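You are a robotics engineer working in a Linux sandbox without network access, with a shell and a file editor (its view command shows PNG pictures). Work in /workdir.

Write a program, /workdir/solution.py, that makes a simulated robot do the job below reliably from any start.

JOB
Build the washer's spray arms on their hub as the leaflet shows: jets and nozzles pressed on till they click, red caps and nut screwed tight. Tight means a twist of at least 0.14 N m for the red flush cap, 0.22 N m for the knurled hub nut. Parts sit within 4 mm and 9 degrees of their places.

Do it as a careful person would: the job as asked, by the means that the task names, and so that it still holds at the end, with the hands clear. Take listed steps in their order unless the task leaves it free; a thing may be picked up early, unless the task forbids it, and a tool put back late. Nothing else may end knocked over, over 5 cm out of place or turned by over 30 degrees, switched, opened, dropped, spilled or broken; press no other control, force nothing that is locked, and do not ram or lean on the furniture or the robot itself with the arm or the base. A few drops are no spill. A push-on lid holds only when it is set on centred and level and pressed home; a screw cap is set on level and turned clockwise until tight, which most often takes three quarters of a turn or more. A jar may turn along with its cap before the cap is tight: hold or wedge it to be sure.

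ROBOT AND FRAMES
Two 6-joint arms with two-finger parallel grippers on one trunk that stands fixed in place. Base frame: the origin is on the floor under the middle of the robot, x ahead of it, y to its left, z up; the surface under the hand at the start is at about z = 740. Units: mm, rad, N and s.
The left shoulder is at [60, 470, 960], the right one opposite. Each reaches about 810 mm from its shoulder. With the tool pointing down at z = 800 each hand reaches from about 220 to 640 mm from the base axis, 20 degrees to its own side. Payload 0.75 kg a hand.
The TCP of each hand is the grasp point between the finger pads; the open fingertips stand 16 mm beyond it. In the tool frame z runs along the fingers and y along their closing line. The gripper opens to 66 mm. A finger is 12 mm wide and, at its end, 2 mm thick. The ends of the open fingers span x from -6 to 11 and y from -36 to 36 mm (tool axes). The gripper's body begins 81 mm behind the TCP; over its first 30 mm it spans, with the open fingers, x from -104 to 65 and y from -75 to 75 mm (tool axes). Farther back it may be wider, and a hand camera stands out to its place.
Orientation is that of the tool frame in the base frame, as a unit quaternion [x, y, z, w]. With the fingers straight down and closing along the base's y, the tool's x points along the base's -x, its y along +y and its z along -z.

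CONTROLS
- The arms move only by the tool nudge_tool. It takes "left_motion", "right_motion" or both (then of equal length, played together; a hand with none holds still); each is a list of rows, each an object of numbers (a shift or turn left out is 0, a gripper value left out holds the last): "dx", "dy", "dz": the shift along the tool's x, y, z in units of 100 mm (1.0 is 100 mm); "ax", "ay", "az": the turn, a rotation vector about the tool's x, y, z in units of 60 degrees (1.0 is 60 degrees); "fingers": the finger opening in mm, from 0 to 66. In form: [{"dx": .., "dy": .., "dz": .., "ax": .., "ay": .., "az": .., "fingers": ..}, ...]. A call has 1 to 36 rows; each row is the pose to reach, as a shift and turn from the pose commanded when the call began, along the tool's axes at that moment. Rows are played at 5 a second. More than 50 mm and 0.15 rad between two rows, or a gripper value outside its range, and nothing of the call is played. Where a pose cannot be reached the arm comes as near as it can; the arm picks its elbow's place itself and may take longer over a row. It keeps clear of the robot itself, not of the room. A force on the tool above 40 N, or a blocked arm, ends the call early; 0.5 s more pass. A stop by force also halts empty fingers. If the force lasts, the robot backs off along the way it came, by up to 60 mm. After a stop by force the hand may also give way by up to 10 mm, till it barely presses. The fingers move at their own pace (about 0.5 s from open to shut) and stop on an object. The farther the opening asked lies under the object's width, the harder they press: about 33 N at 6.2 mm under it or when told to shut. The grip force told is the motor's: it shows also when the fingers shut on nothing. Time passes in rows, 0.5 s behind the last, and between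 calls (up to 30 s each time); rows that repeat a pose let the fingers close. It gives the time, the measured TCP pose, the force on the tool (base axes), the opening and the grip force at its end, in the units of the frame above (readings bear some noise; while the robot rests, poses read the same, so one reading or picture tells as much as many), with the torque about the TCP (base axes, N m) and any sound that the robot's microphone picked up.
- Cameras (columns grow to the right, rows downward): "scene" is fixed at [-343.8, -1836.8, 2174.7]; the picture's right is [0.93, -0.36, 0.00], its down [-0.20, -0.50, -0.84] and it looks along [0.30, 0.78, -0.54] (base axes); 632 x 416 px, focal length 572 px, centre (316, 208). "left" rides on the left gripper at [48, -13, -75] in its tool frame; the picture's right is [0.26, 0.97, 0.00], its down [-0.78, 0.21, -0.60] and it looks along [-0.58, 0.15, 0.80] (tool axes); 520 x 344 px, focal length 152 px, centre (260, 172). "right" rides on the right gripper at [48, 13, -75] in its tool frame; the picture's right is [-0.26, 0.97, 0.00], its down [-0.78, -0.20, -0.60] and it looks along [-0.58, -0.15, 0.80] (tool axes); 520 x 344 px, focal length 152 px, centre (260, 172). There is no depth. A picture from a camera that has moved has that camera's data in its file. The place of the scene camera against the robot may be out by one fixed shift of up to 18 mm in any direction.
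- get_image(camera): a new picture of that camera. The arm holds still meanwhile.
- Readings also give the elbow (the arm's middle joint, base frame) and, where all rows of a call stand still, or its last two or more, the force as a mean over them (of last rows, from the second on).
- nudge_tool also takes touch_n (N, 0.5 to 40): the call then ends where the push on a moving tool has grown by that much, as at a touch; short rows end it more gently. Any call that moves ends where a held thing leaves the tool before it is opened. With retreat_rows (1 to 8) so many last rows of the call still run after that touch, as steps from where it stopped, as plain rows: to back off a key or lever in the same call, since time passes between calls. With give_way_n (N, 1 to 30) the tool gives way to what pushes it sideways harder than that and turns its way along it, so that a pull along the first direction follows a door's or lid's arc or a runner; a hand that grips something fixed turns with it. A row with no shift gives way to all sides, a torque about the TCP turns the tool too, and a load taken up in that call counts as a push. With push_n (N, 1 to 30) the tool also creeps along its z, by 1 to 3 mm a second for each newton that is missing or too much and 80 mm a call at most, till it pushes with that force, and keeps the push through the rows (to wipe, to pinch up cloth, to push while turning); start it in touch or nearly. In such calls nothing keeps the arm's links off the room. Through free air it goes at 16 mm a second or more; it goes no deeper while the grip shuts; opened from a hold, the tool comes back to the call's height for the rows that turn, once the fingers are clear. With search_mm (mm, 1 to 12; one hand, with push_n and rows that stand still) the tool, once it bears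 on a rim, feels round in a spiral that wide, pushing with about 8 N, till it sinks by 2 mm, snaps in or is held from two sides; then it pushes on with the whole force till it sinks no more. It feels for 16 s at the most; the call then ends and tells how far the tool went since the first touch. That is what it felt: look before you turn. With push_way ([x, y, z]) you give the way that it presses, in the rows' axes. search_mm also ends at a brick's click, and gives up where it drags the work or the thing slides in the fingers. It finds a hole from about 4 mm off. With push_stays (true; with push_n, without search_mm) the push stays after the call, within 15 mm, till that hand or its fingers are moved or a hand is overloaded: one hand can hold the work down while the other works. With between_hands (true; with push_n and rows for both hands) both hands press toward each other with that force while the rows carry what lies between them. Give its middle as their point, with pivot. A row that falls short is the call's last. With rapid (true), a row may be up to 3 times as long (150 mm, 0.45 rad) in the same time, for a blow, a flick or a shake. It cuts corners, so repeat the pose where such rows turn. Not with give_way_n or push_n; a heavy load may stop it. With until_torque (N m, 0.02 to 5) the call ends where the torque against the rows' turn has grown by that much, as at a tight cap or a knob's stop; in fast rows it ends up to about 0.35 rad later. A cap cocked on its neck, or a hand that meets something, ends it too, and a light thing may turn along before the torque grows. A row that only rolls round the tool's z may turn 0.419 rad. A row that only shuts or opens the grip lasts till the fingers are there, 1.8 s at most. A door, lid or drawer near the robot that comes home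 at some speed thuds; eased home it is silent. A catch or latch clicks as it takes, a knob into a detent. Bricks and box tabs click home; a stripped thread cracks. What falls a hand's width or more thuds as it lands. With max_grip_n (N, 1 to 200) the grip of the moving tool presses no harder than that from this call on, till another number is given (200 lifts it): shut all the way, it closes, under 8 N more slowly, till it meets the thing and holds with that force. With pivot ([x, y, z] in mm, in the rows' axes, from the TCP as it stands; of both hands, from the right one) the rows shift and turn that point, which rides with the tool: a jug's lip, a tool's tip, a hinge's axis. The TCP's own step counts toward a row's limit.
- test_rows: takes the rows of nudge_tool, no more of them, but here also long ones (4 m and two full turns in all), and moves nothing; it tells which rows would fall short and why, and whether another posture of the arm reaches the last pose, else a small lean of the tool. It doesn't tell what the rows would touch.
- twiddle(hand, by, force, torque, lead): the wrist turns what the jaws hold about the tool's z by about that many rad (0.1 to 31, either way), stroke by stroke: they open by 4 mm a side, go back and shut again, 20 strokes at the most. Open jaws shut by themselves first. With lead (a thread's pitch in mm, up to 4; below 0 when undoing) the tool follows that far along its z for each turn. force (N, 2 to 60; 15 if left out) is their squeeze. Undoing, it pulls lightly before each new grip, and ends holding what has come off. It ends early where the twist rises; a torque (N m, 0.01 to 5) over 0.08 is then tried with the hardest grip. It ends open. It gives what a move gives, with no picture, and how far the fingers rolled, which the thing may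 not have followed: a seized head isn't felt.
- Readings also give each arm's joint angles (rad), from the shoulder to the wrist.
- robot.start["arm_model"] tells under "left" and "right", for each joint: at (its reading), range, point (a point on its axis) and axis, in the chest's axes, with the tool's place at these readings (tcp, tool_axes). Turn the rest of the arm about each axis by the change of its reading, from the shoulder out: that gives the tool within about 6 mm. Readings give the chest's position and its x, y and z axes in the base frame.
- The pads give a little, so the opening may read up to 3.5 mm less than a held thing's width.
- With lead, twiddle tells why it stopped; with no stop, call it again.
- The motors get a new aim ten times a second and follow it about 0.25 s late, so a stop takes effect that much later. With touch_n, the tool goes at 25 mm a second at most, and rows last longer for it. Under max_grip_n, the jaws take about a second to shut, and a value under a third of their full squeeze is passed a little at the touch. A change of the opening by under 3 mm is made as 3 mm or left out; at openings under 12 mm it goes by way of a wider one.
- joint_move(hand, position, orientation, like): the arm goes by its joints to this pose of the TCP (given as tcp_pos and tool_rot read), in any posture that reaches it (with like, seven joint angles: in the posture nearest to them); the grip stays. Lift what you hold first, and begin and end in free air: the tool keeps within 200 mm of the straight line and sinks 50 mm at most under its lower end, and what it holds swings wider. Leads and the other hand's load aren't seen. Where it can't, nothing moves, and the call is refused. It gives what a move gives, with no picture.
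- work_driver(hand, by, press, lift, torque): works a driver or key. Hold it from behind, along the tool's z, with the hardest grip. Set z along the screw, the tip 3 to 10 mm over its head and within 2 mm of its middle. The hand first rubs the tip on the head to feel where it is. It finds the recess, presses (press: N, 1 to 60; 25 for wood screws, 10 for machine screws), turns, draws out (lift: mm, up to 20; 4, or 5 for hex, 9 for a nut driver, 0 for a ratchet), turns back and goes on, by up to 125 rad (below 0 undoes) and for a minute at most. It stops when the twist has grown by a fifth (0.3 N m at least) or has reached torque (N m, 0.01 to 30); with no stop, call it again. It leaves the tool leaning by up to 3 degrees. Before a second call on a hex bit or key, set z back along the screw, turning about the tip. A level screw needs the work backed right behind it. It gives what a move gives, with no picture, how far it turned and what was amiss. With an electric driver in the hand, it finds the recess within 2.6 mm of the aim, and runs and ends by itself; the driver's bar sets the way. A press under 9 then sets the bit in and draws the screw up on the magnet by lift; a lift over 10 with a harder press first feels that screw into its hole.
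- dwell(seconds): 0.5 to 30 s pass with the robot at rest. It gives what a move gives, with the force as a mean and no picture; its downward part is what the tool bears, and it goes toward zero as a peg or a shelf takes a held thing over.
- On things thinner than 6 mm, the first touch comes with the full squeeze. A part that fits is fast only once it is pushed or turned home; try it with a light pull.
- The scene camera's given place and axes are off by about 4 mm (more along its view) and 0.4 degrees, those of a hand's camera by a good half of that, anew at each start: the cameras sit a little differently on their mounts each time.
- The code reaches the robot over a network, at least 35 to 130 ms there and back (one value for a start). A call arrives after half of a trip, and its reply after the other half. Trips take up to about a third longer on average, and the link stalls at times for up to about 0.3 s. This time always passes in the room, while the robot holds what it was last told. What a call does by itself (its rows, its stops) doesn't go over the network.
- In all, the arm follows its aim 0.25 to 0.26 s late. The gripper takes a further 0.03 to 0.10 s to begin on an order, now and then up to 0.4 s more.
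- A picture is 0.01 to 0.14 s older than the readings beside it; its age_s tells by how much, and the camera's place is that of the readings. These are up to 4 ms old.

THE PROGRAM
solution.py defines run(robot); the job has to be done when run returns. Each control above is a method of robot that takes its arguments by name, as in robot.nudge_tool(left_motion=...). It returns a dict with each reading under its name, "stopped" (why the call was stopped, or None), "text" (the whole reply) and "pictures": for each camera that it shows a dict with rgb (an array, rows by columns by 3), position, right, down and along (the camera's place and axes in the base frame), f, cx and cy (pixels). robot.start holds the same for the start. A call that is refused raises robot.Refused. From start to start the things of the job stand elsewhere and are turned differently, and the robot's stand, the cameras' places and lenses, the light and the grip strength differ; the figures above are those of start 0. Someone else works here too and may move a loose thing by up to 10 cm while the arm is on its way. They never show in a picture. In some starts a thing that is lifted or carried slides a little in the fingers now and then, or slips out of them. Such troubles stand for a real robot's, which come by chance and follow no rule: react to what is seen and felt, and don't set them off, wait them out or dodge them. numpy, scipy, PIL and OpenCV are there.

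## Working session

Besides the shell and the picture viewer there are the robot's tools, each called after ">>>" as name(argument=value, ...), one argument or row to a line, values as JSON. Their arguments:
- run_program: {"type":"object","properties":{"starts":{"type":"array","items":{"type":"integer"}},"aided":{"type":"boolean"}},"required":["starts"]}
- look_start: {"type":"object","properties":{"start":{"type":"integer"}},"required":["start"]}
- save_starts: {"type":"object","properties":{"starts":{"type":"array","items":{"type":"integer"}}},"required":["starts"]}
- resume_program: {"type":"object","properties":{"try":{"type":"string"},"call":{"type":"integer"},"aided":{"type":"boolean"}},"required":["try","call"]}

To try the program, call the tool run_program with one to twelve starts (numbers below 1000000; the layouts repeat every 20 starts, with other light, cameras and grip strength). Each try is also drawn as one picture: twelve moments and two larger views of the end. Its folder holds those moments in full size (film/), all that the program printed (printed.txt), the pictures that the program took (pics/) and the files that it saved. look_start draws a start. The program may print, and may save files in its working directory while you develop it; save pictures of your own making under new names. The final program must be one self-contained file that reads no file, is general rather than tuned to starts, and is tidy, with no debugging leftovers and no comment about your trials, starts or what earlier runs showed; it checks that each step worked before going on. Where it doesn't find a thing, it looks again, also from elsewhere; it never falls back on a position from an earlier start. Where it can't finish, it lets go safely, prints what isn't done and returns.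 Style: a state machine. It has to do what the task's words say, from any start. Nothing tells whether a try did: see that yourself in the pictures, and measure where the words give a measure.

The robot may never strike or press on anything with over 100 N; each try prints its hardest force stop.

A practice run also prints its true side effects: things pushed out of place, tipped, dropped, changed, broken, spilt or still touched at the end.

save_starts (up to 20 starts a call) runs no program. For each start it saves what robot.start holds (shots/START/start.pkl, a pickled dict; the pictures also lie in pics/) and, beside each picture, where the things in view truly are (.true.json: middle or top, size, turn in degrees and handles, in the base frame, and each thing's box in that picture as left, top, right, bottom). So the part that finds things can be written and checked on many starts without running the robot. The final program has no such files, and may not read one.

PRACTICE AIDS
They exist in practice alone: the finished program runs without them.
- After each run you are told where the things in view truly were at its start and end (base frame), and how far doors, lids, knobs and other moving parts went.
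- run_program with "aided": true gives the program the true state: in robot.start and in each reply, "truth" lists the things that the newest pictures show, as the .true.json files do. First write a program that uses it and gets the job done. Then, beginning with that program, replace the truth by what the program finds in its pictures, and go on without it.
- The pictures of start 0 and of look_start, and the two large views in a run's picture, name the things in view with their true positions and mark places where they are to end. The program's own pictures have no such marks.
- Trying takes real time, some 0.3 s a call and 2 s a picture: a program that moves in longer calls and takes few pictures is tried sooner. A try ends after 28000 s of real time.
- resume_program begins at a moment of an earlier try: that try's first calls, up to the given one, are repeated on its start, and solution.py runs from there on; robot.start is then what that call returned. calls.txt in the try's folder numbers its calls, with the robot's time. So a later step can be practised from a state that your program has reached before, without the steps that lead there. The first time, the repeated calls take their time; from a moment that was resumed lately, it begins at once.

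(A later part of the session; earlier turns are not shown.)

```bash
cd /workdir && ls && wc -l src/* && cat mk.sh && cat src/a_kin.py src/b_hand.py
```

```text
ba.py
ba2.py
cal1.py
cal2.py
ck.py
dv.py
e1.py
e2.py
e3.py
e4.py
ed.py
ev.py
ev2.py
fake.py
fing.py
geo.py
jb.py
kin.py
kp.py
lay.py
ld.py
ld2.py
lib0.py
lib1.py
lv.py
mk.sh
mkcases.py
mkres.py
mont.py
nutcases.py
nutfit.py
old
orth.py
pics
pr.py
pr28.py
pv.py
runs
rv.py
servo.py
shots
sj.py
sj2.py
sl.py
solution.py
src
st.py
start0
sv2.py
t1.py
t2.py
tb.py
tb2.py
tp.py
tplan.py
tr.py
tt.py
tv.py
tv2.py
tv3.py
v
vis0.py
  125 src/a_kin.py
  206 src/b_hand.py
  157 src/c_parts.py
  267 src/d_view.py
  170 src/e_survey.py
  129 src/f_plan.py
  656 src/g_job.py
   13 src/t_noise.py
   10 src/t_survey.py
   59 src/x_rec.py
 1792 total
#!/bin/sh
cd /workdir
cat src/a_kin.py src/b_hand.py src/c_parts.py src/d_view.py src/e_survey.py src/f_plan.py src/g_job.py > solution.py
[ "$1" = final ] || cat src/x_rec.py >> solution.py
python3 -c "import ast;ast.parse(open('solution.py').read())" && wc -l solution.py
import copy
import functools
import itertools
import math
from typing import NamedTuple

import cv2
import numpy as np
from scipy.linalg import block_diag
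from scipy.spatial.transform import Rotation

TABLE = 740.0
UP = np.array([0.0, 0.0, 1.0])
rad = math.radians


# ---------------------------------------------------------------- arm model

UPPER_ARM = np.array([59.55, 0.0, 300.0])
FOREARM = 300.0
WRIST_TO_TCP = 199.8


def rot_x(a):
    c, s = math.cos(a), math.sin(a)
    return np.array([[1, 0, 0], [0, c, -s], [0, s, c]])


def rot_y(a):
    c, s = math.cos(a), math.sin(a)
    return np.array([[c, 0, s], [0, 1, 0], [-s, 0, c]])


def rot_z(a):
    c, s = math.cos(a), math.sin(a)
    return np.array([[c, -s, 0], [s, c, 0], [0, 0, 1]])


def from_rotvec(v):
    return cv2.Rodrigues(np.asarray(v, float))[0]


def to_rotvec(R):
    return Rotation.from_matrix(R).as_rotvec()


def wrap(angle, period=2 * math.pi):
    return (angle + period / 2) % period - period / 2


def norm(v):
    return float(np.linalg.norm(v))


def tool_axes(yaw, tilt):
    """Fingers down, then swung up by tilt toward the heading yaw; the jaws close level."""
    return rot_z(yaw) @ rot_y(math.pi - tilt)


def yaw_tilt(R):
    yaw = math.atan2(-R[0, 1], R[1, 1])
    return yaw, math.atan2(R[0, 2] * math.cos(yaw) + R[1, 2] * math.sin(yaw), -R[2, 2])


def shoulder(side):
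    return np.array([60.0, 470.0 * side, 960.0])


def chain(side, q):
    """The TCP's pose, and each joint's axis with a point on it."""
    R0 = rot_z(-side * q[0])
    R1 = R0 @ rot_y(q[1])
    R2 = R1 @ rot_y(q[2])
    R3 = R2 @ rot_z(-side * q[3])
    R = R3 @ rot_y(q[4]) @ rot_z(-side * q[5])
    base = shoulder(side)
    elbow = base + R1 @ UPPER_ARM
    wrist = elbow + R2[:, 2] * FOREARM
    axes = np.array([-side * UP, R0[:, 1], R0[:, 1], -side * R2[:, 2], R3[:, 1], -side * R[:, 2]])
    return wrist + R[:, 2] * WRIST_TO_TCP, R, axes, np.array([base, base, elbow, wrist, wrist, wrist])


def forward(side, q):
    return chain(side, q)[:2]


def inverse(side, p, R, roll=0.0):
    """Joint angles for a pose, elbow up and forearm rolled nearest to roll; None out of reach."""
    w = p - R[:, 2] * WRIST_TO_TCP - shoulder(side)
    upper, bend = norm(UPPER_ARM), math.atan2(UPPER_ARM[0], UPPER_ARM[2])
    c = (w @ w - upper ** 2 - FOREARM ** 2) / (2 * upper * FOREARM)
    if abs(c) > 1:
        return None
    e, heading = math.acos(c), math.atan2(w[1], w[0])
    q1 = (math.atan2(math.hypot(w[0], w[1]), w[2]) - bend
          - math.atan2(FOREARM * math.sin(e), upper + FOREARM * math.cos(e)))
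    M = (rot_z(heading) @ rot_y(q1 + e + bend)).T @ R
    q3 = roll + wrap(-side * math.atan2(M[1, 2], M[0, 2]) - roll, math.pi)
    M = rot_z(side * q3) @ M
    return np.array([-side * heading, q1, e + bend, q3, math.atan2(M[0, 2], M[2, 2]),
                     -side * math.atan2(M[1, 0], M[1, 1])])


def jacobian(side, q, point=None):
    """Rows 0-2: mm that a point of the tool moves per rad; rows 3-5: the tool's turn."""
    p, _, axes, points = chain(side, q)
    return np.vstack([np.cross(axes, (p if point is None else point) - points).T, axes.T])


def gravity_torque(side, q):
    _, R, axes, points = chain(side, q)
    torque = np.zeros(6)
    for last, kg, centre in ((1, 0.8, (points[1] + points[2]) / 2), (2, 0.8, (points[2] + points[3]) / 2),
                             (5, 1.0, points[3] + 80 * R[:, 2])):
        arm = (centre - points[:last + 1]) / 1000
        torque[:last + 1] += 9.81 * kg * (axes[:last + 1, 1] * arm[:, 0] - axes[:last + 1, 0] * arm[:, 1])
    return torque


def fit_angles(side, q, p, R, lever):
    """Sharpens the coarse joint readings by a finer reading of the tool's pose."""
    p0, R0 = forward(side, q)
    J = jacobian(side, q) * np.array([1, 1, 1, lever, lever, lever])[:, None]
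    miss = np.r_[p - p0, to_rotvec(R @ R0.T) * lever]
    return q + np.linalg.solve(J.T @ J + 60.0 ** 2 * np.eye(6), J.T @ miss)


# ---------------------------------------------------------------- moving a hand

PAD = np.array([3.5, 0.0, 11.0])                         # middle of the pads' ends, tool frame
STIFFNESS = np.array([48, 260, 227, 78, 80, 12.0])       # N m per rad of each joint's servo
SAG = np.array([0, 2.4, 2.2, 15, 13, 0]) * 1e-3          # rad per N m of gravity
FRICTION = np.array([4, 11, 6.5, 1.5, 1, 1.5]) * 1e-3    # rad by which a joint trails its command
LEARNING = np.array([0.6, 0.6, 0.5, 0.4, 0.35, 0.4])     # share of a joint's miss that is corrected
JOINT_RANGE = np.array([[-2.9, -1.7, 0.36, -2.9, -1.7, -2.9], [2.9, 1.19, 2.9, 2.9, 2.1, 2.9]])


class Setback(Exception):
    """A step did not go as planned."""


def true_pose(side, q, errors):
    """The TCP's pose at the motor angles q, given the arm's errors: 6 joint offsets, 4 joint
    compliances, 3 shifts and 2 leans of its foot, and 3 turns of its camera."""
    p, R = forward(side, q + joint_errors(side, q, errors))
    lean = from_rotvec([*errors[13:15], 0])
    return shoulder(side) + errors[10:13] + lean @ (p - shoulder(side)), lean @ R


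def joint_errors(side, q, errors):
    return errors[:6] + np.r_[0, errors[6:10], 0] * gravity_torque(side, q)


class Hand:
    """One arm, steered joint by joint with its sag and friction allowed for."""

    def __init__(self, robot, name):
        self.robot, self.name = robot, name
        self.side = 1 if name == "left" else -1
        self.errors = np.zeros(18)
        self.way = np.zeros(6)
        self.forth, self.back = FRICTION.copy(), -FRICTION
        self.heard, self.adrift = "", True
        self.read(robot.start)
        self.command = self.q - SAG * gravity_torque(self.side, self.q)
        self.goal = self.pose()

    def read(self, reply):
        def reading(key):
            return np.array(reply[f"{self.name}_{key}"], float)

        axes = Rotation.from_quat(reading("tool_rot")).as_matrix()
        self.q = fit_angles(self.side, reading("joint angles")[[0, 1, 3, 4, 5, 6]],
                            reading("tcp_pos"), axes, 100)
        self.force = reading("mean force" if f"{self.name}_mean force" in reply else "force")
        self.torque = reading("wrist_torque")
        self.opening, self.squeeze = float(reading("opening")), float(reading("finger_force"))
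        self.heard += str(reply.get("heard", ""))

    def pose(self, q=None):
        return true_pose(self.side, self.q if q is None else q, self.errors)

    def angles(self, p, R, roll=0.0):
        """Motor angles that truly bring the TCP to a pose; None where there are none."""
        lean, foot = from_rotvec([*self.errors[13:15], 0]), shoulder(self.side)
        q = inverse(self.side, foot + lean.T @ (p - foot - self.errors[10:13]), lean.T @ R, roll)
        if q is None:
            return None
        q = q - joint_errors(self.side, q - joint_errors(self.side, q, self.errors), self.errors)
        return q if (q > JOINT_RANGE[0]).all() and (q < JOINT_RANGE[1]).all() else None

    def azimuth(self, p):
        return math.atan2(p[1] - shoulder(self.side)[1], p[0] - shoulder(self.side)[0])

    def send(self, commands, fingers=None, **options):
        """Plays joint commands as rows of the tool."""
        p0, R0 = forward(self.side, self.command)
        rows = []
        for q in commands:
            p, R = forward(self.side, q)
            step = np.r_[R0.T @ (p - p0) / 100, to_rotvec(R0.T @ R) / rad(60)]
            rows.append(dict(zip(("dx", "dy", "dz", "ax", "ay", "az"), step.tolist())))
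            if fingers is not None:
                rows[-1]["fingers"] = float(np.clip(fingers, 0, 66))
        reply = self.robot.nudge_tool(**{f"{self.name}_motion": rows}, **options)
        self.read(reply)
        self.command = commands[-1]
        if reply["stopped"]:
            self.command, self.goal = self.q - SAG * gravity_torque(self.side, self.q), self.pose()
            self.adrift = True
            raise Setback(f"the {self.name} hand was stopped: {reply['stopped'][:90]}")

    def drive(self, path, fingers=None, rest=1, push=None, free=True, way=None, **options):
        """Leads the joints along a path, each ahead by what it trails in the way it goes. With push,
        the pads bear on with that force. In free air, what is missing at the end corrects that lead."""
        commands, last, previous, turned_at = [], self.q, self.command, self.q
        for q in path:
            moves = abs(q - last) > 0.0025
            now = np.where(moves, np.sign(q - last), self.way) if way is None else np.array(way, float)
            turned_at = np.where(now != self.way, last, turned_at)
            self.way, last = now, np.where(moves, q, last)
            lead = (self.forth * (1 + now) + self.back * (1 - now)) / 2
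            command = q - SAG * gravity_torque(self.side, q) + lead
            if push is not None:
                p, R = forward(self.side, q)
                command += jacobian(self.side, q, p + R @ PAD)[:3].T @ push / 1000 / STIFFNESS
            (p0, R0), (p1, R1) = forward(self.side, previous), forward(self.side, command)
            steps = 1 + int(max(norm(p1 - p0) / 40, norm(to_rotvec(R0.T @ R1)) / 0.13,
                                abs(command - previous).max() / 0.2))
            commands += list(np.linspace(previous, command, steps + 1)[1:])
            previous = command
        commands += [previous] * rest
        for i in range(0, len(commands), 36):
            self.send(commands[i:i + 36], fingers, **options)
        if free:
            lesson = np.clip(path[-1] - self.q, -0.012, 0.012) * LEARNING * (abs(path[-1] - turned_at) > 0.007)
            self.forth = np.clip(self.forth + lesson * (self.way > 0), FRICTION - 0.012, FRICTION + 0.012)
            self.back = np.clip(self.back + lesson * (self.way < 0), -FRICTION - 0.012, 0.012 - FRICTION)

    def angles_after(self, last, p, R):
        """The angles for a pose that follow on the angles last. A straight wrist is a chance to unwind."""
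        return self.angles(p, R, last[3] if abs(last[4]) > 0.1 else 0.0)

    def track(self, poses, last):
        path = []
        for p, R in poses:
            last = self.angles_after(last, p, R)
            if last is None:
                raise Setback(f"the {self.name} hand cannot reach {p.round()}")
            path.append(last)
        return path

    def follow(self, poses, **options):
        path = self.track(poses, self.q)
        self.goal = poses[-1]
        self.drive([q for q in path[:-1] if abs(q[4]) > 0.1] + path[-1:], **options)

    def line(self, p, R=None, step=10.0, **options):
        p0, R0 = self.goal
        turn = np.zeros(3) if R is None else to_rotvec(R0.T @ R)
        steps = max(1, math.ceil(max(norm(p - p0) / step, norm(turn) / 0.1)))
        self.follow([(p0 + (p - p0) * s, R0 @ from_rotvec(turn * s))
                     for s in np.linspace(0, 1, steps + 1)[1:]], **options)

    def within_reach(self, p, R):
        """The position nearest to p, toward the shoulder, that the hand reaches with these axes."""
        wrist = (p - R[:, 2] * WRIST_TO_TCP - shoulder(self.side)) * [1, 1, 0]
        for drawn_in in range(0, 240, 3):
            if self.angles(p - drawn_in * wrist / norm(wrist), R) is not None:
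                return p - drawn_in * wrist / norm(wrist)
        return p

    def rise(self, q, by):
        """Joint path straight up from the angles q, as far as the reach allows."""
        (p, R), path = self.pose(q), [q]
        for dz in np.linspace(0, by, math.ceil(by / 25) + 1)[1:]:
            q = self.angles_after(path[-1], self.within_reach(p + UP * dz, R), R)
            if q is not None and (abs(q[4]) > 0.15 or dz == by):
                path.append(q)
        return path

    def travel(self, p, R, shortfall, **options):
        """Goes up, across by the joints, and straight down to a pose.
        shortfall(p, R) tells how much higher the hand has to be to pass a pose safely."""
        up = self.rise(self.q, shortfall(*self.pose()))
        down = self.rise(*self.track([(p, R)], np.zeros(6)), shortfall(p, R))[::-1]
        steps = math.ceil(max(abs(down[0] - up[-1]) * [25, 25, 18, 9, 12, 9]))
        across = np.linspace(up[-1], down[0], steps + 1)[1:-1]
        for _ in range(2):
            poses = [self.pose(q) for q in across]
            lifts = np.array([shortfall(*pose) for pose in poses])
            for i, q in enumerate(across):
                lift = max(lifts - 18 * np.maximum(abs(np.arange(len(lifts)) - i) - 1, 0))
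                q[1] -= lift / max(norm((poses[i][0] - shoulder(self.side))[:2]), 250)
        self.goal = p, R
        self.drive(up[1:] + list(across) + down, **options)

    def miss(self):
        return self.pose()[0] - self.goal[0]

    def blocked(self):
        return self.miss()[2] > 3.5 and self.force[2] > 8

    def come_down(self, p, R, run_up=8.0, **options):
        """Reaches a pose from run_up above it, with every joint under way."""
        above, q = self.track([(self.within_reach(p + UP * run_up, R), R), (p, R)], self.q)
        start = np.where(abs(above - q) > 0.008, above, q - 0.008 * np.where(self.way < 0, -1, 1))
        self.goal = p, R
        self.drive([start, *np.linspace(start, q, 2 + int(run_up / 4))], **options)

    def settle(self, tolerance, tries=3):
        for _ in range(tries):
            if norm(self.miss() * [1, 1, 0.5]) < tolerance or self.blocked():
                break
            self.come_down(*self.goal)

    def set_fingers(self, opening, rest=3):
        self.send([self.command] * rest, opening)

    def relax(self, **options):
        """Takes the load off the joints where they stand."""
        self.goal = self.pose()
        self.drive([self.q], free=False, way=np.zeros(6), **options)

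    def anchor(self):
        """Tells the robot, in free air, which pose counts as commanded, if a stop has left that in doubt."""
        if self.adrift:
            p, R = forward(self.side, self.command)
            self.read(self.robot.joint_move(hand=self.name, position=p.tolist(),
                                            orientation=Rotation.from_matrix(R).as_quat().tolist()))
            self.adrift = False
```

```bash
cd /workdir && cat src/g_job.py
```

```text
# ---------------------------------------------------------------- the job

# Poses of the left hand (x, y, z, heading, tilt) that show its half of the bench, and swings and tilts that show the hub.
BENCH_POSES = ((330, 120, 960, -60, 0), (400, 60, 940, -30, 20), (380, -40, 930, -80, 30), (470, 160, 960, -70, 5),
               (560, 110, 930, -25, 35), (430, 180, 920, 5, 45), (570, 300, 950, -60, 10), (620, 450, 940, 10, 15),
               (450, 360, 960, 40, 0), (450, 560, 960, -10, -10), (310, 480, 960, 30, -5), (300, 280, 950, -20, -15))
HUB_POSES = ((0, 15), (-40, 35), (0, 50), (50, 35), (30, 10))
SEARCH_STEPS = [(0, 0)] + [(r * math.cos(a), r * math.sin(a)) for r, count in ((1.9, 6), (3.6, 11))
                           for a in np.arange(count) * 2 * math.pi / count]
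# Where a part is aimed at its peg, landing by landing: mm ahead and to the left of the place that is seen.
AIMS = [(0, 0), (-1.5, 0), (1.5, 0), (0, 1.4), (0, -1.4), (0, 0), (-2.8, 0), (2.8, 0), (-1.6, 2), (1.6, -2), (-1.6, -2), (1.6, 2)]
ATTEMPTS = 15                                               # setbacks at one seat
ASTRAY = 110.0                                              # mm by which a part may be off the work area
PIECE = rad(16)                                             # of a turning stroke, between two readings of the twist
PROUD = {JET: 1.0, NOZZLE: 5.0, CAP: 2.5, NUT: 7.5}         # mm above its seat, before it is pressed or screwed
RIM = {JET: 5.5, NOZZLE: 11.5, CAP: 5.5}                    # mm above its seat, from where on it may stand on the rim
PITCH = {CAP: 0.85, NUT: 1.25}                              # mm a turn
PLAY = {WASH_ARM: 0.05, RINSE_ARM: 0.12}                    # rad by which an arm tips on the shaft


class Seat:
    """A place in the assembly: on the hub, or along the arm that sits in the seat host."""

    def __init__(self, kind, height, entry, host=None, offset=0.0, turn=0.0):
        self.kind, self.height, self.entry = kind, height, entry
        self.host, self.offset, self.turn = host, offset, turn
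        self.part, self.done, self.failures = None, False, 0
        self.landings, self.turned, self.shunned = 0, 0.0, set()

    def on(self, carrier):
        return Thing(self.kind, carrier.at([self.offset, 0, self.height]), carrier.yaw + self.turn)


def leaflet():
    """The seats in the order in which the leaflet fills them."""
    wash, rinse = Seat(WASH_ARM, 39, SHAFT_TOP, turn=math.pi / 2), Seat(RINSE_ARM, 89, SHAFT_TOP)
    return [Seat(RING, 30, SHAFT_TOP), wash, *[Seat(JET, 24, 33, wash, x) for x in JET_PEGS],
            *[Seat(CAP, 24, 33, wash, x) for x in CAP_STUDS], Seat(SPACER, 63, SHAFT_TOP), rinse,
            *[Seat(NOZZLE, 16, 24, rinse, x) for x in NOZZLE_PEGS], Seat(RING, 105, SHAFT_TOP), Seat(NUT, 114, STUD_TOP)]


class Job:
    """The state machine. Each state is a method that returns the next state, or None at the end."""

    def __init__(self, robot):
        self.robot = robot
        self.hands = [Hand(robot, "left"), Hand(robot, "right")]
        self.cameras = {hand: Camera(hand) for hand in self.hands}
        self.hand = self.hands[0]
        self.seats = leaflet()
        self.seat = self.seats[0]
        self.hub, self.loose = None, []
        self.part = self.move = self.hold = None
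        self.local = self.place = None

    def run(self):
        state = self.survey
        while state:
            try:
                state = state()
            except (Setback, self.robot.Refused) as trouble:
                print(f"{self.seat.kind.name}: {trouble}")
                self.seat.failures += 1
                state = None if state == self.finish else self.finish if self.seat.failures > ATTEMPTS + 4 else self.recover
        self.report()

    # ------------------------------------------------------------ what is where

    def carrier(self, seat):
        return seat.host.part if seat.host else self.hub

    def straight_place(self, seat):
        return seat.on(seat.host.on(self.hub) if seat.host else self.hub)

    def mounted(self):
        return [seat.part for seat in self.seats if seat.part]

    def obstacles(self, without=None):
        """The blocks that a hand has to keep clear of: parts, hub, leaflet and the robot's own stand."""
        stand = [(0, 0, 1, 0, 185, 650, 0, 840)]
        if self.hub is None:
            return np.array(stand + [(600, 0, 1, 0, 400, 800, 0, TABLE + STUD_TOP)], float)
        x, y = self.hub.p[:2]
        card = [(x + 350 + back, y, 1, 0, 100, 270, 0, TABLE + top) for back, top in ((0, 60), (35, 130), (70, 200), (105, 280))]
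        things = [thing for thing in [self.hub] + self.loose + self.mounted() if thing is not without]
        return np.vstack([blocks_of(things), card, stand])

    # ------------------------------------------------------------ getting about

    def shortfall(self, tcp, R):
        """How much higher the working hand, with what it holds, has to be to pass a pose safely."""
        points = hand_points(66)[::3]
        if self.hold:
            points = np.vstack([points, self.hold.kind.underside @ self.hold.R.T + self.hold.p])
        points = points @ R.T + tcp
        level, upright = gaps(points, self.obstacles(self.part if self.hold else None))
        return max(0.0, TABLE + 35 - points[:, 2].min(), (22 - upright - 3 * np.maximum(level - 35, 0)).max())

    def go(self, p, R, **options):
        """Takes the working hand to a pose, no higher over the bench than it has to."""
        self.hand.travel(self.hand.within_reach(p, R), R, self.shortfall, **options)

    def back_off(self):
        """Draws the working hand straight up into free air."""
        hand = self.hand
        path = hand.rise(hand.q, max(self.shortfall(*hand.pose()), 15))
        hand.goal = hand.pose(path[-1])
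        hand.drive(path, free=False)
        hand.anchor()

    def park(self):
        self.go(np.array([300.0, 520.0 * self.hand.side, 1000.0]), tool_axes(0, 0))

    def use(self, hand):
        if hand is not self.hand:
            self.park()
            self.hand = hand

    def shoot(self):
        return self.cameras[self.hand].shoot()

    def carry(self, p, heading, **options):
        self.hand.line(*self.hold.tool_pose(p, heading), **options)

    def held_at(self):
        return self.hold.part_pose(*self.hand.pose())[0]

    def let_go(self):
        """Opens the fingers and draws them up past the part."""
        kind, self.hold = self.hold.kind, None
        self.hand.relax(rest=0)
        self.hand.set_fingers(kind.jaws)
        p, R = self.hand.goal
        self.hand.line(self.hand.within_reach(p + UP * (kind.height + 12), R), step=8)

    # ------------------------------------------------------------ states

    def look_from(self, hand, poses):
        self.use(hand)
        views = []
        for p, R in poses:
            if hand.angles(hand.within_reach(p, R), R) is not None:
                self.go(p, R, fingers=66, rest=2)
                views.append(self.shoot())
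        return views

    def pose_to_see(self, hand, p, swing, tilt, distance):
        """A pose from which the hand's camera has a place in plain view, short of the fingers."""
        heading = hand.azimuth(p) + rad(swing)
        R = tool_axes(heading, rad(tilt))
        tcp = p - distance * tool_axes(heading, rad(tilt + 8))[:, 2] - R @ self.cameras[hand].mount
        return np.r_[tcp[:2], max(tcp[2], TABLE + STUD_TOP + 45)], R

    def view_bench(self):
        """Pictures of the whole bench from both hands, turned a little further at each attempt."""
        turn = 12 * ((self.seat.failures + 1) % 3 - 1)
        return [view for hand in sorted(self.hands, key=lambda hand: hand is not self.hand) for view in self.look_from(
            hand, [(np.array([x, y * hand.side, z], float), tool_axes(rad(heading + turn) * hand.side, rad(tilt)))
                   for x, y, z, heading, tilt in BENCH_POSES])]

    def survey(self):
        """Looks the bench over with both hands, calibrates them and lists the parts."""
        for self.hand in self.hands:
            self.hand.anchor()
            self.park()
        views = self.view_bench()
        for camera in self.cameras.values():
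            own = [view for view in views if view.camera is camera]
            camera.learn_white(own)
            camera.learn_mount(own[:6])
        middle = find_hub(views)[0].p
        for hand in self.hands:
            views += self.look_from(hand, [self.pose_to_see(hand, middle, swing * hand.side, tilt, 270) for swing, tilt in HUB_POSES])
        self.hub = calibrate(self.hands, views)
        for hand in self.hands:
            hand.goal = hand.pose()
        self.loose = take_stock(views, self.hub, [], [seat.kind for seat in self.seats])
        return self.choose

    def choose(self):
        """Picks the next seat, a part for it and a way to bring it there."""
        self.seat = seat = next((seat for seat in self.seats if not seat.done), None)
        if seat is None:
            self.seat = self.seats[-1]
            return self.finish
        if seat.failures >= ATTEMPTS:
            return self.finish
        self.part = None
        if seat.kind.long and self.clear_the_way():
            return self.fetch
        parts = [part for part in self.loose if part.kind is seat.kind]
        if not parts:
            raise Setback("none is in sight")
        lift = max(seat.entry + 20 - seat.height, 30)
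        goal = Options(self.hands, seat.on(self.carrier(seat)), self.obstacles(), lift)
        goal.ways = {way: (1.5 * cost + 4 * (way in seat.shunned), heading) for way, (cost, heading) in goal.ways.items()}
        picks = {part: Options(self.hands, part, self.obstacles(part)) for part in parts}
        moves = {part: picks[part].move_to(goal) for part in parts}
        self.part = min(parts, key=lambda part: (moves[part].cost, picks[part].cost()))
        self.move = moves[self.part]
        if self.move.cost > 5 + goal.cost():
            self.move = cheapest([self.move, self.by_way_of_bench(picks[self.part], goal)])
        if self.move.cost == math.inf:
            raise Setback("no hand can bring it to its place")
        return self.fetch

    def free_places(self, part):
        """Places on the bench with room for a part, also once both arms are on the hub."""
        others = [thing for thing in [self.hub] + self.loose if thing is not part]
        arms = [self.straight_place(seat) for seat in self.seats if seat.kind.long and seat.kind is not part.kind]
        places = []
        for x, y in itertools.product(np.arange(-185, 130, 35), np.arange(-400, 401, 40)):
            for yaw in np.arange(0, math.pi, rad(15)) if part.kind.long else [0.0]:
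                place = Thing(part.kind, self.hub.at([x, y, 0]), yaw)
                rim = place.at(part.kind.underside) - self.hub.p
                if rim[:, 0].min() > 205 - self.hub.p[0] and rim[:, 0].max() < 220 and abs(rim[:, 1]).max() < 500 and norm(place.p - part.p) > 30:
                    above = self.mounted() if part.kind.long else arms
                    place.match = min(room_around(place, others), room_around(place, above), 45)
                    if place.match > 14:
                        places.append(place)
        return places

    def by_way_of_bench(self, pick, goal=None):
        """A move that puts a part down where it is easy to take, for goal if one is given."""
        takers = [hand for (hand, _), (cost, _) in (goal or pick).ways.items() if cost < (goal or pick).cost() + 2]
        givers = [hand for (hand, _), (cost, _) in pick.ways.items() if cost < pick.cost() + 2]

        def unhandiness(place):
            reach = [min(self.wrist_reach(hand, place) for hand in hands or self.hands) for hands in (givers, takers)]
            return max(*reach, 430) - 2 * place.match

        moves = []
        for place in sorted(self.free_places(pick.place), key=unhandiness)[:24 if pick.place.kind.long else 6]:
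            there = Options(self.hands, place, self.obstacles(pick.place))
            move = pick.move_to(there)
            moves.append(move._replace(cost=move.cost + 4 + (there.move_to(goal).cost if goal else there.cost())))
        return cheapest(moves)

    @staticmethod
    def wrist_reach(hand, place):
        """How far from the shoulder the wrist is when the hand, somewhat tilted, takes a part."""
        away = (place.p - shoulder(hand.side))[:2]
        if not place.kind.long:
            return norm(away) - 110
        return min(norm(away + sign * 110 * place.R[:2, 0]) for sign in (1, -1))

    def clear_the_way(self):
        """Plans to move a loose part that would be hard to reach once the next arm is on the hub and fitted out."""
        arm = [self.straight_place(seat) for seat in self.seats if self.seat in (seat, seat.host)]
        for part in self.loose:
            if part.kind is not self.seat.kind and room_around(part, arm) < 90:
                blocks = np.vstack([self.obstacles(part), blocks_of(arm) + [0, 0, 0, 0, 0, 0, 3, 0]])
                if room_around(part, arm) < 8 or Options(self.hands, part, blocks).cost() > 8:
                    self.part, self.move = part, self.by_way_of_bench(Options(self.hands, part, self.obstacles(part)))
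                    if self.move.cost < math.inf:
                        return True
        return False

    def fetch(self):
        """Looks at the part from two heights, takes it and lifts it."""
        part, hold, hand = self.part, self.move.hold, self.move.hold.hand
        kind, planned = part.kind, Thing(part.kind, part.p, part.yaw)
        self.use(hand)

        def pose(height):
            turned = wrap(part.yaw - planned.yaw, math.pi) if kind.long else 0.0
            return hold.tool_pose(part.p + UP * height, self.move.pick_heading + turned)

        self.go(*pose(kind.height + 55), fingers=kind.jaws, rest=2)
        views = [self.shoot()]
        if not sight(views, part):
            raise Setback(f"the {kind.name} is not where it was")
        if norm(part.p - planned.p) > 8 or abs(wrap(part.yaw - planned.yaw)) > 0.1:
            return self.choose
        hand.line(*pose(kind.height + 14), rest=2)
        views.append(self.shoot())
        if not sight(views, part):
            raise Setback(f"the {kind.name} is not where it was")
        hand.line(*pose(5), step=6)
        hand.line(*pose(0), step=3)
        hand.settle(1.6)
        self.grip(hold, part.p)
        hand.line(hand.goal[0] + UP * 15, step=5, rest=0)
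        return self.put_down if self.move.place.p[2] < TABLE + 5 else self.line_up

    def grip(self, hold, p):
        """Shuts the fingers on a part that stands at p."""
        hand, kind = hold.hand, hold.kind
        hand.set_fingers(0, 4)
        if not kind.width - 4 < hand.opening < kind.width + 1.5:
            raise Setback(f"the fingers shut to {hand.opening:.0f} mm")
        tcp, R = hand.pose()
        hold.p = R.T @ (p - tcp) * [1, 0, 1]
        hold.taken = hold.p, hold.R
< truncated lines 297-345 >
...TABLE], rot_z(heading)
        self.let_go()
        return self.choose

    def line_up(self):
        """Looks at the seat from two heights and centres the part over it."""
        seat, hand, heading = self.seat, self.hand, self.move.place_heading
        local = carrier = self.carrier(seat)
        top = (seat.entry if seat.host else STUD_TOP) - seat.height
        aside = rot_z(heading) @ [0, 55 * hand.side, 0] if seat.kind.long else np.zeros(3)
        views = []
        for offset in (aside + UP * (top + (28 if seat.kind.long else 42)), UP * (top + 14)):
            p, R = self.hold.tool_pose(seat.on(local).p + offset, heading)
            if views:
                hand.line(hand.within_reach(p, R), R, rest=2)
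            else:
                self.go(p, R, rest=2)
            views.append(self.look_at_load())
            if not self.hold.sound():
                seat.failures += 1
                return self.set_aside
            local = measure_carrier(views, carrier, [other for other in self.seats if other.done and seat.host and other.host is seat.host])
        if seat.host:
            carrier.R = local.R
            local.p = local.p + rot_z(heading) @ [*AIMS[seat.landings % len(AIMS)], 0]
        self.local, self.place = local, seat.on(local)
        self.carry(self.place.p + UP * (seat.entry - seat.height + 4), heading, step=5)
        hand.settle(1.3)
        if hand.blocked():
            raise Setback("it meets something above its seat")
        return self.set_on if seat.host else self.slide_on

    def slide_on(self):
        """Leads a part down the shaft or the stud, feeling round if it lands on the rim."""
        seat, hand, heading = self.seat, self.hand, self.move.place_heading
        mouth, bottom = self.place.p + UP * (seat.entry - seat.height), self.place.p[2] + PROUD.get(seat.kind, 0)
        depth = min(11.0, mouth[2] - bottom)
        for step in SEARCH_STEPS:
            p, R = self.hold.tool_pose(mouth + [*step, -depth], heading)
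            if any(step):
                hand.come_down(p, R, depth + 6, rest=2, free=False)
            else:
                hand.line(p, R, step=3, rest=2, free=False)
            if self.held_at()[2] < mouth[2] - 0.57 * depth:
                break
        else:
            raise Setback("it does not go on")
        axis, before = self.held_at()[:2], math.inf
        while bottom + 2 < self.held_at()[2] < before - 1.5:
            before = self.held_at()[2]
            self.carry(np.r_[axis, max(before - 14, bottom - 1.5)], heading, step=3.5, free=False)
        if seat.kind is NUT:
            self.carry(np.r_[axis, self.held_at()[2] - 2], heading, push=-4 * UP, rest=2, free=False)
            if self.comes_off():
                raise Setback("it has not caught the thread")
        seat.done = seat.kind is RING and self.held_at()[2] < bottom + 4 and self.holds_on()
        self.install()
        self.let_go()
        return self.tighten if seat.kind is NUT else self.choose if seat.done else self.check

    def install(self):
        place = self.seat.on(self.carrier(self.seat))
        self.part.p, self.part.R, self.seat.part = place.p, place.R, self.part
        self.loose.remove(self.part)

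    def on_peg(self, proud, tip):
        """The tool's pose with the held part proud of its seat, when the arm has tipped under it by tip.
        Tipping wedges the arm straight on the shaft."""
        seat, arm = self.seat, self.seat.host.kind
        askew = wrap(self.local.yaw - seat.host.on(self.hub).yaw)
        swung = Thing(arm, self.local.p, self.local.yaw - askew * tip / PLAY[arm])
        about = swung.R[:, 1] * np.sign(seat.offset)
        pivot = swung.at([0, 0, seat.height / 2])
        p = pivot + from_rotvec(about * tip) @ (seat.on(swung).p + UP * proud - pivot) + UP * 18 * tip
        for share in (1, 0.7, 0.4, 0):
            R = from_rotvec(about * tip * share) @ self.hold.tool_pose(p, self.move.place_heading)[1]
            q = self.hand.angles(p - R @ self.hold.p, R, self.hand.q[3])
            if q is not None and q[2] > 0.5:
                break
        return p - R @ self.hold.p, R

    def bear_down(self, newtons):
        """Pushes the held part onto the tipped arm. Gives how far it then is from sitting home."""
        hand, tip = self.hand, PLAY[self.seat.host.kind]
        home = self.on_peg(0, tip)[0]
        outward = (self.place.p - self.hub.p) * [1, 1, 0] / abs(self.seat.offset)
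        hand.follow([self.on_peg(max((hand.pose()[0] - home)[2] - 0.5, -5), tip)], push=-newtons * (UP + tip * outward),
                    rest=2, free=False, way=[0, 1, 0, 0, 0, 0])
        return hand.pose()[0] - home

    def land(self):
        """Lowers the held part onto its peg or stud, and on till the arm has tipped as far as its play allows."""
        seat = self.seat
        proud, play = PROUD[seat.kind], PLAY[seat.host.kind]
        self.hand.follow([self.on_peg(height, 0) for height in np.arange(proud, seat.entry - seat.height + 2, 3)[::-1]]
                         + [self.on_peg(proud, tip) for tip in np.linspace(0, play, 5)[1:]] + [self.on_peg(proud - 1.5, play)],
                         rest=2, free=False)
        self.bear_down(4)
        return self.bear_down(4)[2]

    def comes_off(self):
        """Tries the held part with a light pull."""
        self.hand.relax(rest=0)
        self.hand.line(self.hand.goal[0] + UP * (self.place.p[2] + 28 - self.held_at()[2]), step=5, rest=2, free=False)
        return self.hand.miss()[2] > -8

    def set_on(self):
        """Sets a part on its peg or stud and makes sure that it does not stand on the rim."""
        kind = self.seat.kind
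        self.seat.landings += 1
        if self.land() > RIM[kind]:
            if self.comes_off():
                raise Setback("it stood on the rim")
            self.land()
        if kind is not CAP:
            return self.press
        self.install()
        self.level_arm(self.place.p + UP * PROUD[CAP], self.move.place_heading)
        return self.tighten

    def clicked(self):
        return self.seat.kind in (JET, NOZZLE) and any(sound in self.hand.heard for sound in ("snap", "click"))

    def press(self):
        """Presses a jet or a nozzle on, ever harder, till it clicks. A nozzle that doesn't sink is off centre."""
        landed = self.held_at()[2]
        for newtons in (8, 12, 16, 19, 22):
            stuck = self.seat.kind is NOZZLE and self.seat.landings % 6 != 0 and self.held_at()[2] > landed - 2.7
            if self.clicked() or stuck and newtons > 16:
                break
            self.bear_down(newtons)
        if not self.clicked():
            raise Setback("it did not click")
        self.install()
        self.level_arm(self.place.p, self.move.place_heading)
        return self.check

    def level_arm(self, p, heading):
        """Leads an arm back, by the part held on it near p, to lie level and straight, and lets go."""
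        seat = self.seat
        across = seat.host.on(self.hub).R[:, 1]
        self.carry(p + across * (across @ (self.straight_place(seat).p - p)), heading, step=3, free=False)
        self.swing_arm(seat)
        self.let_go()

    def swing_arm(self, seat):
        """Notes that the arm under a seat has followed the part held on it."""
        arm, lever = seat.host.part, (self.held_at() - self.hub.p) * np.sign(seat.offset)
        arm.R = rot_z(math.atan2(lever[1], lever[0]))
        for other in self.seats:
            if other.part and other.host is seat.host:
                other.part.p = other.on(arm).p

    def plan_strokes(self, seat, sweeps):
        """The hold, first heading and sweep that suit a seated part best."""
        place, blocks = seat.on(self.carrier(seat)), self.obstacles(seat.part)
        plans = []
        for sweep in sweeps:
            for (hand, tilt), (cost, heading) in Options(self.hands, place, blocks, 30, sweep).ways.items():
                plans.append((cost + 6 / (sweep + 0.1) + (hand is not self.hand), Hold(hand, place.kind, tilt), heading, sweep))
        cost, *plan = min(plans, key=lambda plan: plan[0])
        if cost == math.inf:
            raise Setback("no hand can take hold of it")
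        return plan

    def straddle(self, part, hold, heading):
        """Brings the open fingers round a part of the assembly."""
        self.use(hold.hand)
        self.go(*hold.tool_pose(part.p + UP * 30, heading), fingers=part.kind.jaws, rest=2)
        sight([self.shoot()], part, 5 if self.seat.host else 2, 1.0)
        self.hand.line(*hold.tool_pose(part.p, heading), step=5)

    def stroke(self, heading, sweep, stiff):
        """Turns the held part clockwise in short pieces till it resists. Gives the twist after each piece."""
        hand, middle, twists = self.hand, self.held_at(), []
        while len(twists) < round(sweep / PIECE):
            headings = heading - PIECE * (len(twists) + np.array([1, 2, 3]) / 3)
            hand.follow([self.hold.tool_pose(middle, h) for h in headings], rest=0, free=False)
            twists.append(hand.torque[2])
            if twists[-1] > stiff and len(twists) > 1 or abs(hand.miss() @ rot_z(headings[-1])[:, 0]) > 4:
                break
        return twists

    def tighten(self):
        """Turns a cap or the nut stroke by stroke till it resists, and does so again under a fresh grip."""
        seat, part = self.seat, self.seat.part
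        plan, first, sweep = self.plan_strokes(seat, (8 * PIECE, 6 * PIECE, 3 * PIECE))
        hand, floor, resisted = plan.hand, seat.on(self.carrier(seat)).p[2], False

        def height():
            return floor + max(PROUD[part.kind] - PITCH[part.kind] * seat.turned / (2 * math.pi), 0)

        part.p[2] = height()
        self.straddle(part, plan, first)
        while seat.turned < 2 * math.pi * (PROUD[part.kind] / PITCH[part.kind] + 3 + seat.failures):
            part.p[2] = height()
            sight([self.shoot()], part, 3.5 if seat.host else 2, 0.5)
            hand.goal = plan.tool_pose(part.p, first)
            hand.settle(1.8, 2)
            self.grip(Hold(hand, part.kind, plan.tilt), part.p)
            stiff = 0.11 + 0.005 * hand.squeeze
            twists = self.stroke(first, sweep, stiff)
            turned = len(twists) * PIECE
            seat.turned += turned
            part.p = self.held_at()
            if seat.host:
                self.swing_arm(seat)
            if resisted and twists[-1] > stiff and len(twists) <= 3:
                hand.relax(rest=0)
                if seat.host:
                    self.level_arm(np.r_[part.p[:2], floor], yaw_tilt(hand.goal[1])[0])
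                else:
                    self.let_go()
                return self.check
            resisted = twists[-1] > stiff
            self.hold = None
            hand.relax(rest=0)
            hand.set_fingers(part.kind.jaws, 2)
            back = np.linspace(first - turned, first, 2 * len(twists) + 1)[1:]
            hand.follow([plan.tool_pose(part.p, heading) for heading in back])
        raise Setback("it does not get tight")

    def check(self):
        """Looks whether the part sits on its seat."""
        seat = self.seat
        place = seat.on(self.carrier(seat))
        seen = Thing(seat.kind, place.p, place.yaw)
        if not sight([self.shoot()], seen, 4 if seat.host else 1.5, 3) or seen.p[2] > place.p[2] + 3.5:
            raise Setback("it is not seen sitting home")
        seat.part.p, seat.part.R = place.p, seen.R
        seat.done = True
        return self.choose

    def recover(self):
        """Backs away from a setback, and goes on with the part in the hand or looks for it."""
        seat, hand = self.seat, self.hand
        hand.relax()
        if self.hold and not seat.part:
            self.part.p = np.r_[self.held_at()[:2], TABLE]
            if self.clicked():
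                self.install()
        if seat.part or not self.holds_on():
            self.hold = None
            hand.set_fingers(self.part.kind.jaws if self.part else 66)
        self.back_off()
        if self.hub is None:
            return self.survey if seat.failures < ATTEMPTS else self.finish
        if self.hold:
            again = seat.failures % 6 and seat.failures < ATTEMPTS and self.move.place.p[2] > TABLE + 5
            return self.line_up if again else self.set_aside
        return self.search

    def look_around(self, p, distance, swings=(0, 50, -50)):
        hand = self.hand if norm(p - shoulder(self.hand.side)) < 700 else self.hands[int(p[1] < 0)]
        turn = 17 * (self.seat.failures % 3 - 1)
        return self.look_from(hand, [self.pose_to_see(hand, p, swing + turn, 15, distance) for swing in swings])

    def find_loose(self, views, kind):
        """Looks in pictures for one more part on the bench, with the assembly blanked out."""
        for view, thing in itertools.product(views, [self.hub] + self.mounted()):
            view.mask(thing.at(thing.kind.hull))
        return take_stock(views, self.hub, self.loose, [kind], ASTRAY)

    def search(self):
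        """Looks for a part: on its seat, then near where it was, then all over the bench."""
        seat = self.seat
        self.part = part = self.part or Thing(seat.kind, self.hub.p)
        if seat.failures >= ATTEMPTS:
            return self.finish
        if part in self.loose:
            self.loose.remove(part)
        place = seat.on(self.carrier(seat))
        if part.kind is seat.kind and norm((part.p - place.p)[:2]) < 25:
            found = find_on_axis(self.look_around(place.p, 170, (0, 40)), place, seat.entry - seat.height + 8)
            if found:
                part.p, part.R = found.p, found.R
                return self.take_up(found.p[2] - place.p[2])
        seat.part = None
        found = (self.find_loose(self.look_around(np.r_[part.p[:2], TABLE], 290), part.kind)
                 or self.find_loose(self.view_bench(), part.kind))
        if not found:
            raise Setback("it was not found again")
        self.loose += found
        return self.choose

    def take_up(self, proud):
        """Goes on with a part that was found on its seat, standing proud of it by so much."""
        seat = self.seat
        if seat.kind in PITCH and proud < PROUD[seat.kind] + 3.5:
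            seat.part = self.part
            return self.tighten
        if seat.kind is RING or proud < 3.5 and (seat.part or not seat.host):
            seat.part, seat.done = self.part, True
        else:
            seat.part = None
            self.loose.append(self.part)
        return self.choose

    def finish(self):
        """Lets go, clears the work and says how far the job has got."""
        if self.hold:
            self.let_go()
        self.park()
        return None

    def report(self):
        missing = [seat.kind.name for seat in self.seats if not seat.done]
        print("Not done: " + ", ".join(missing) if missing else "The spray arms are built.")


def run(robot):
    Job(robot).run()
```

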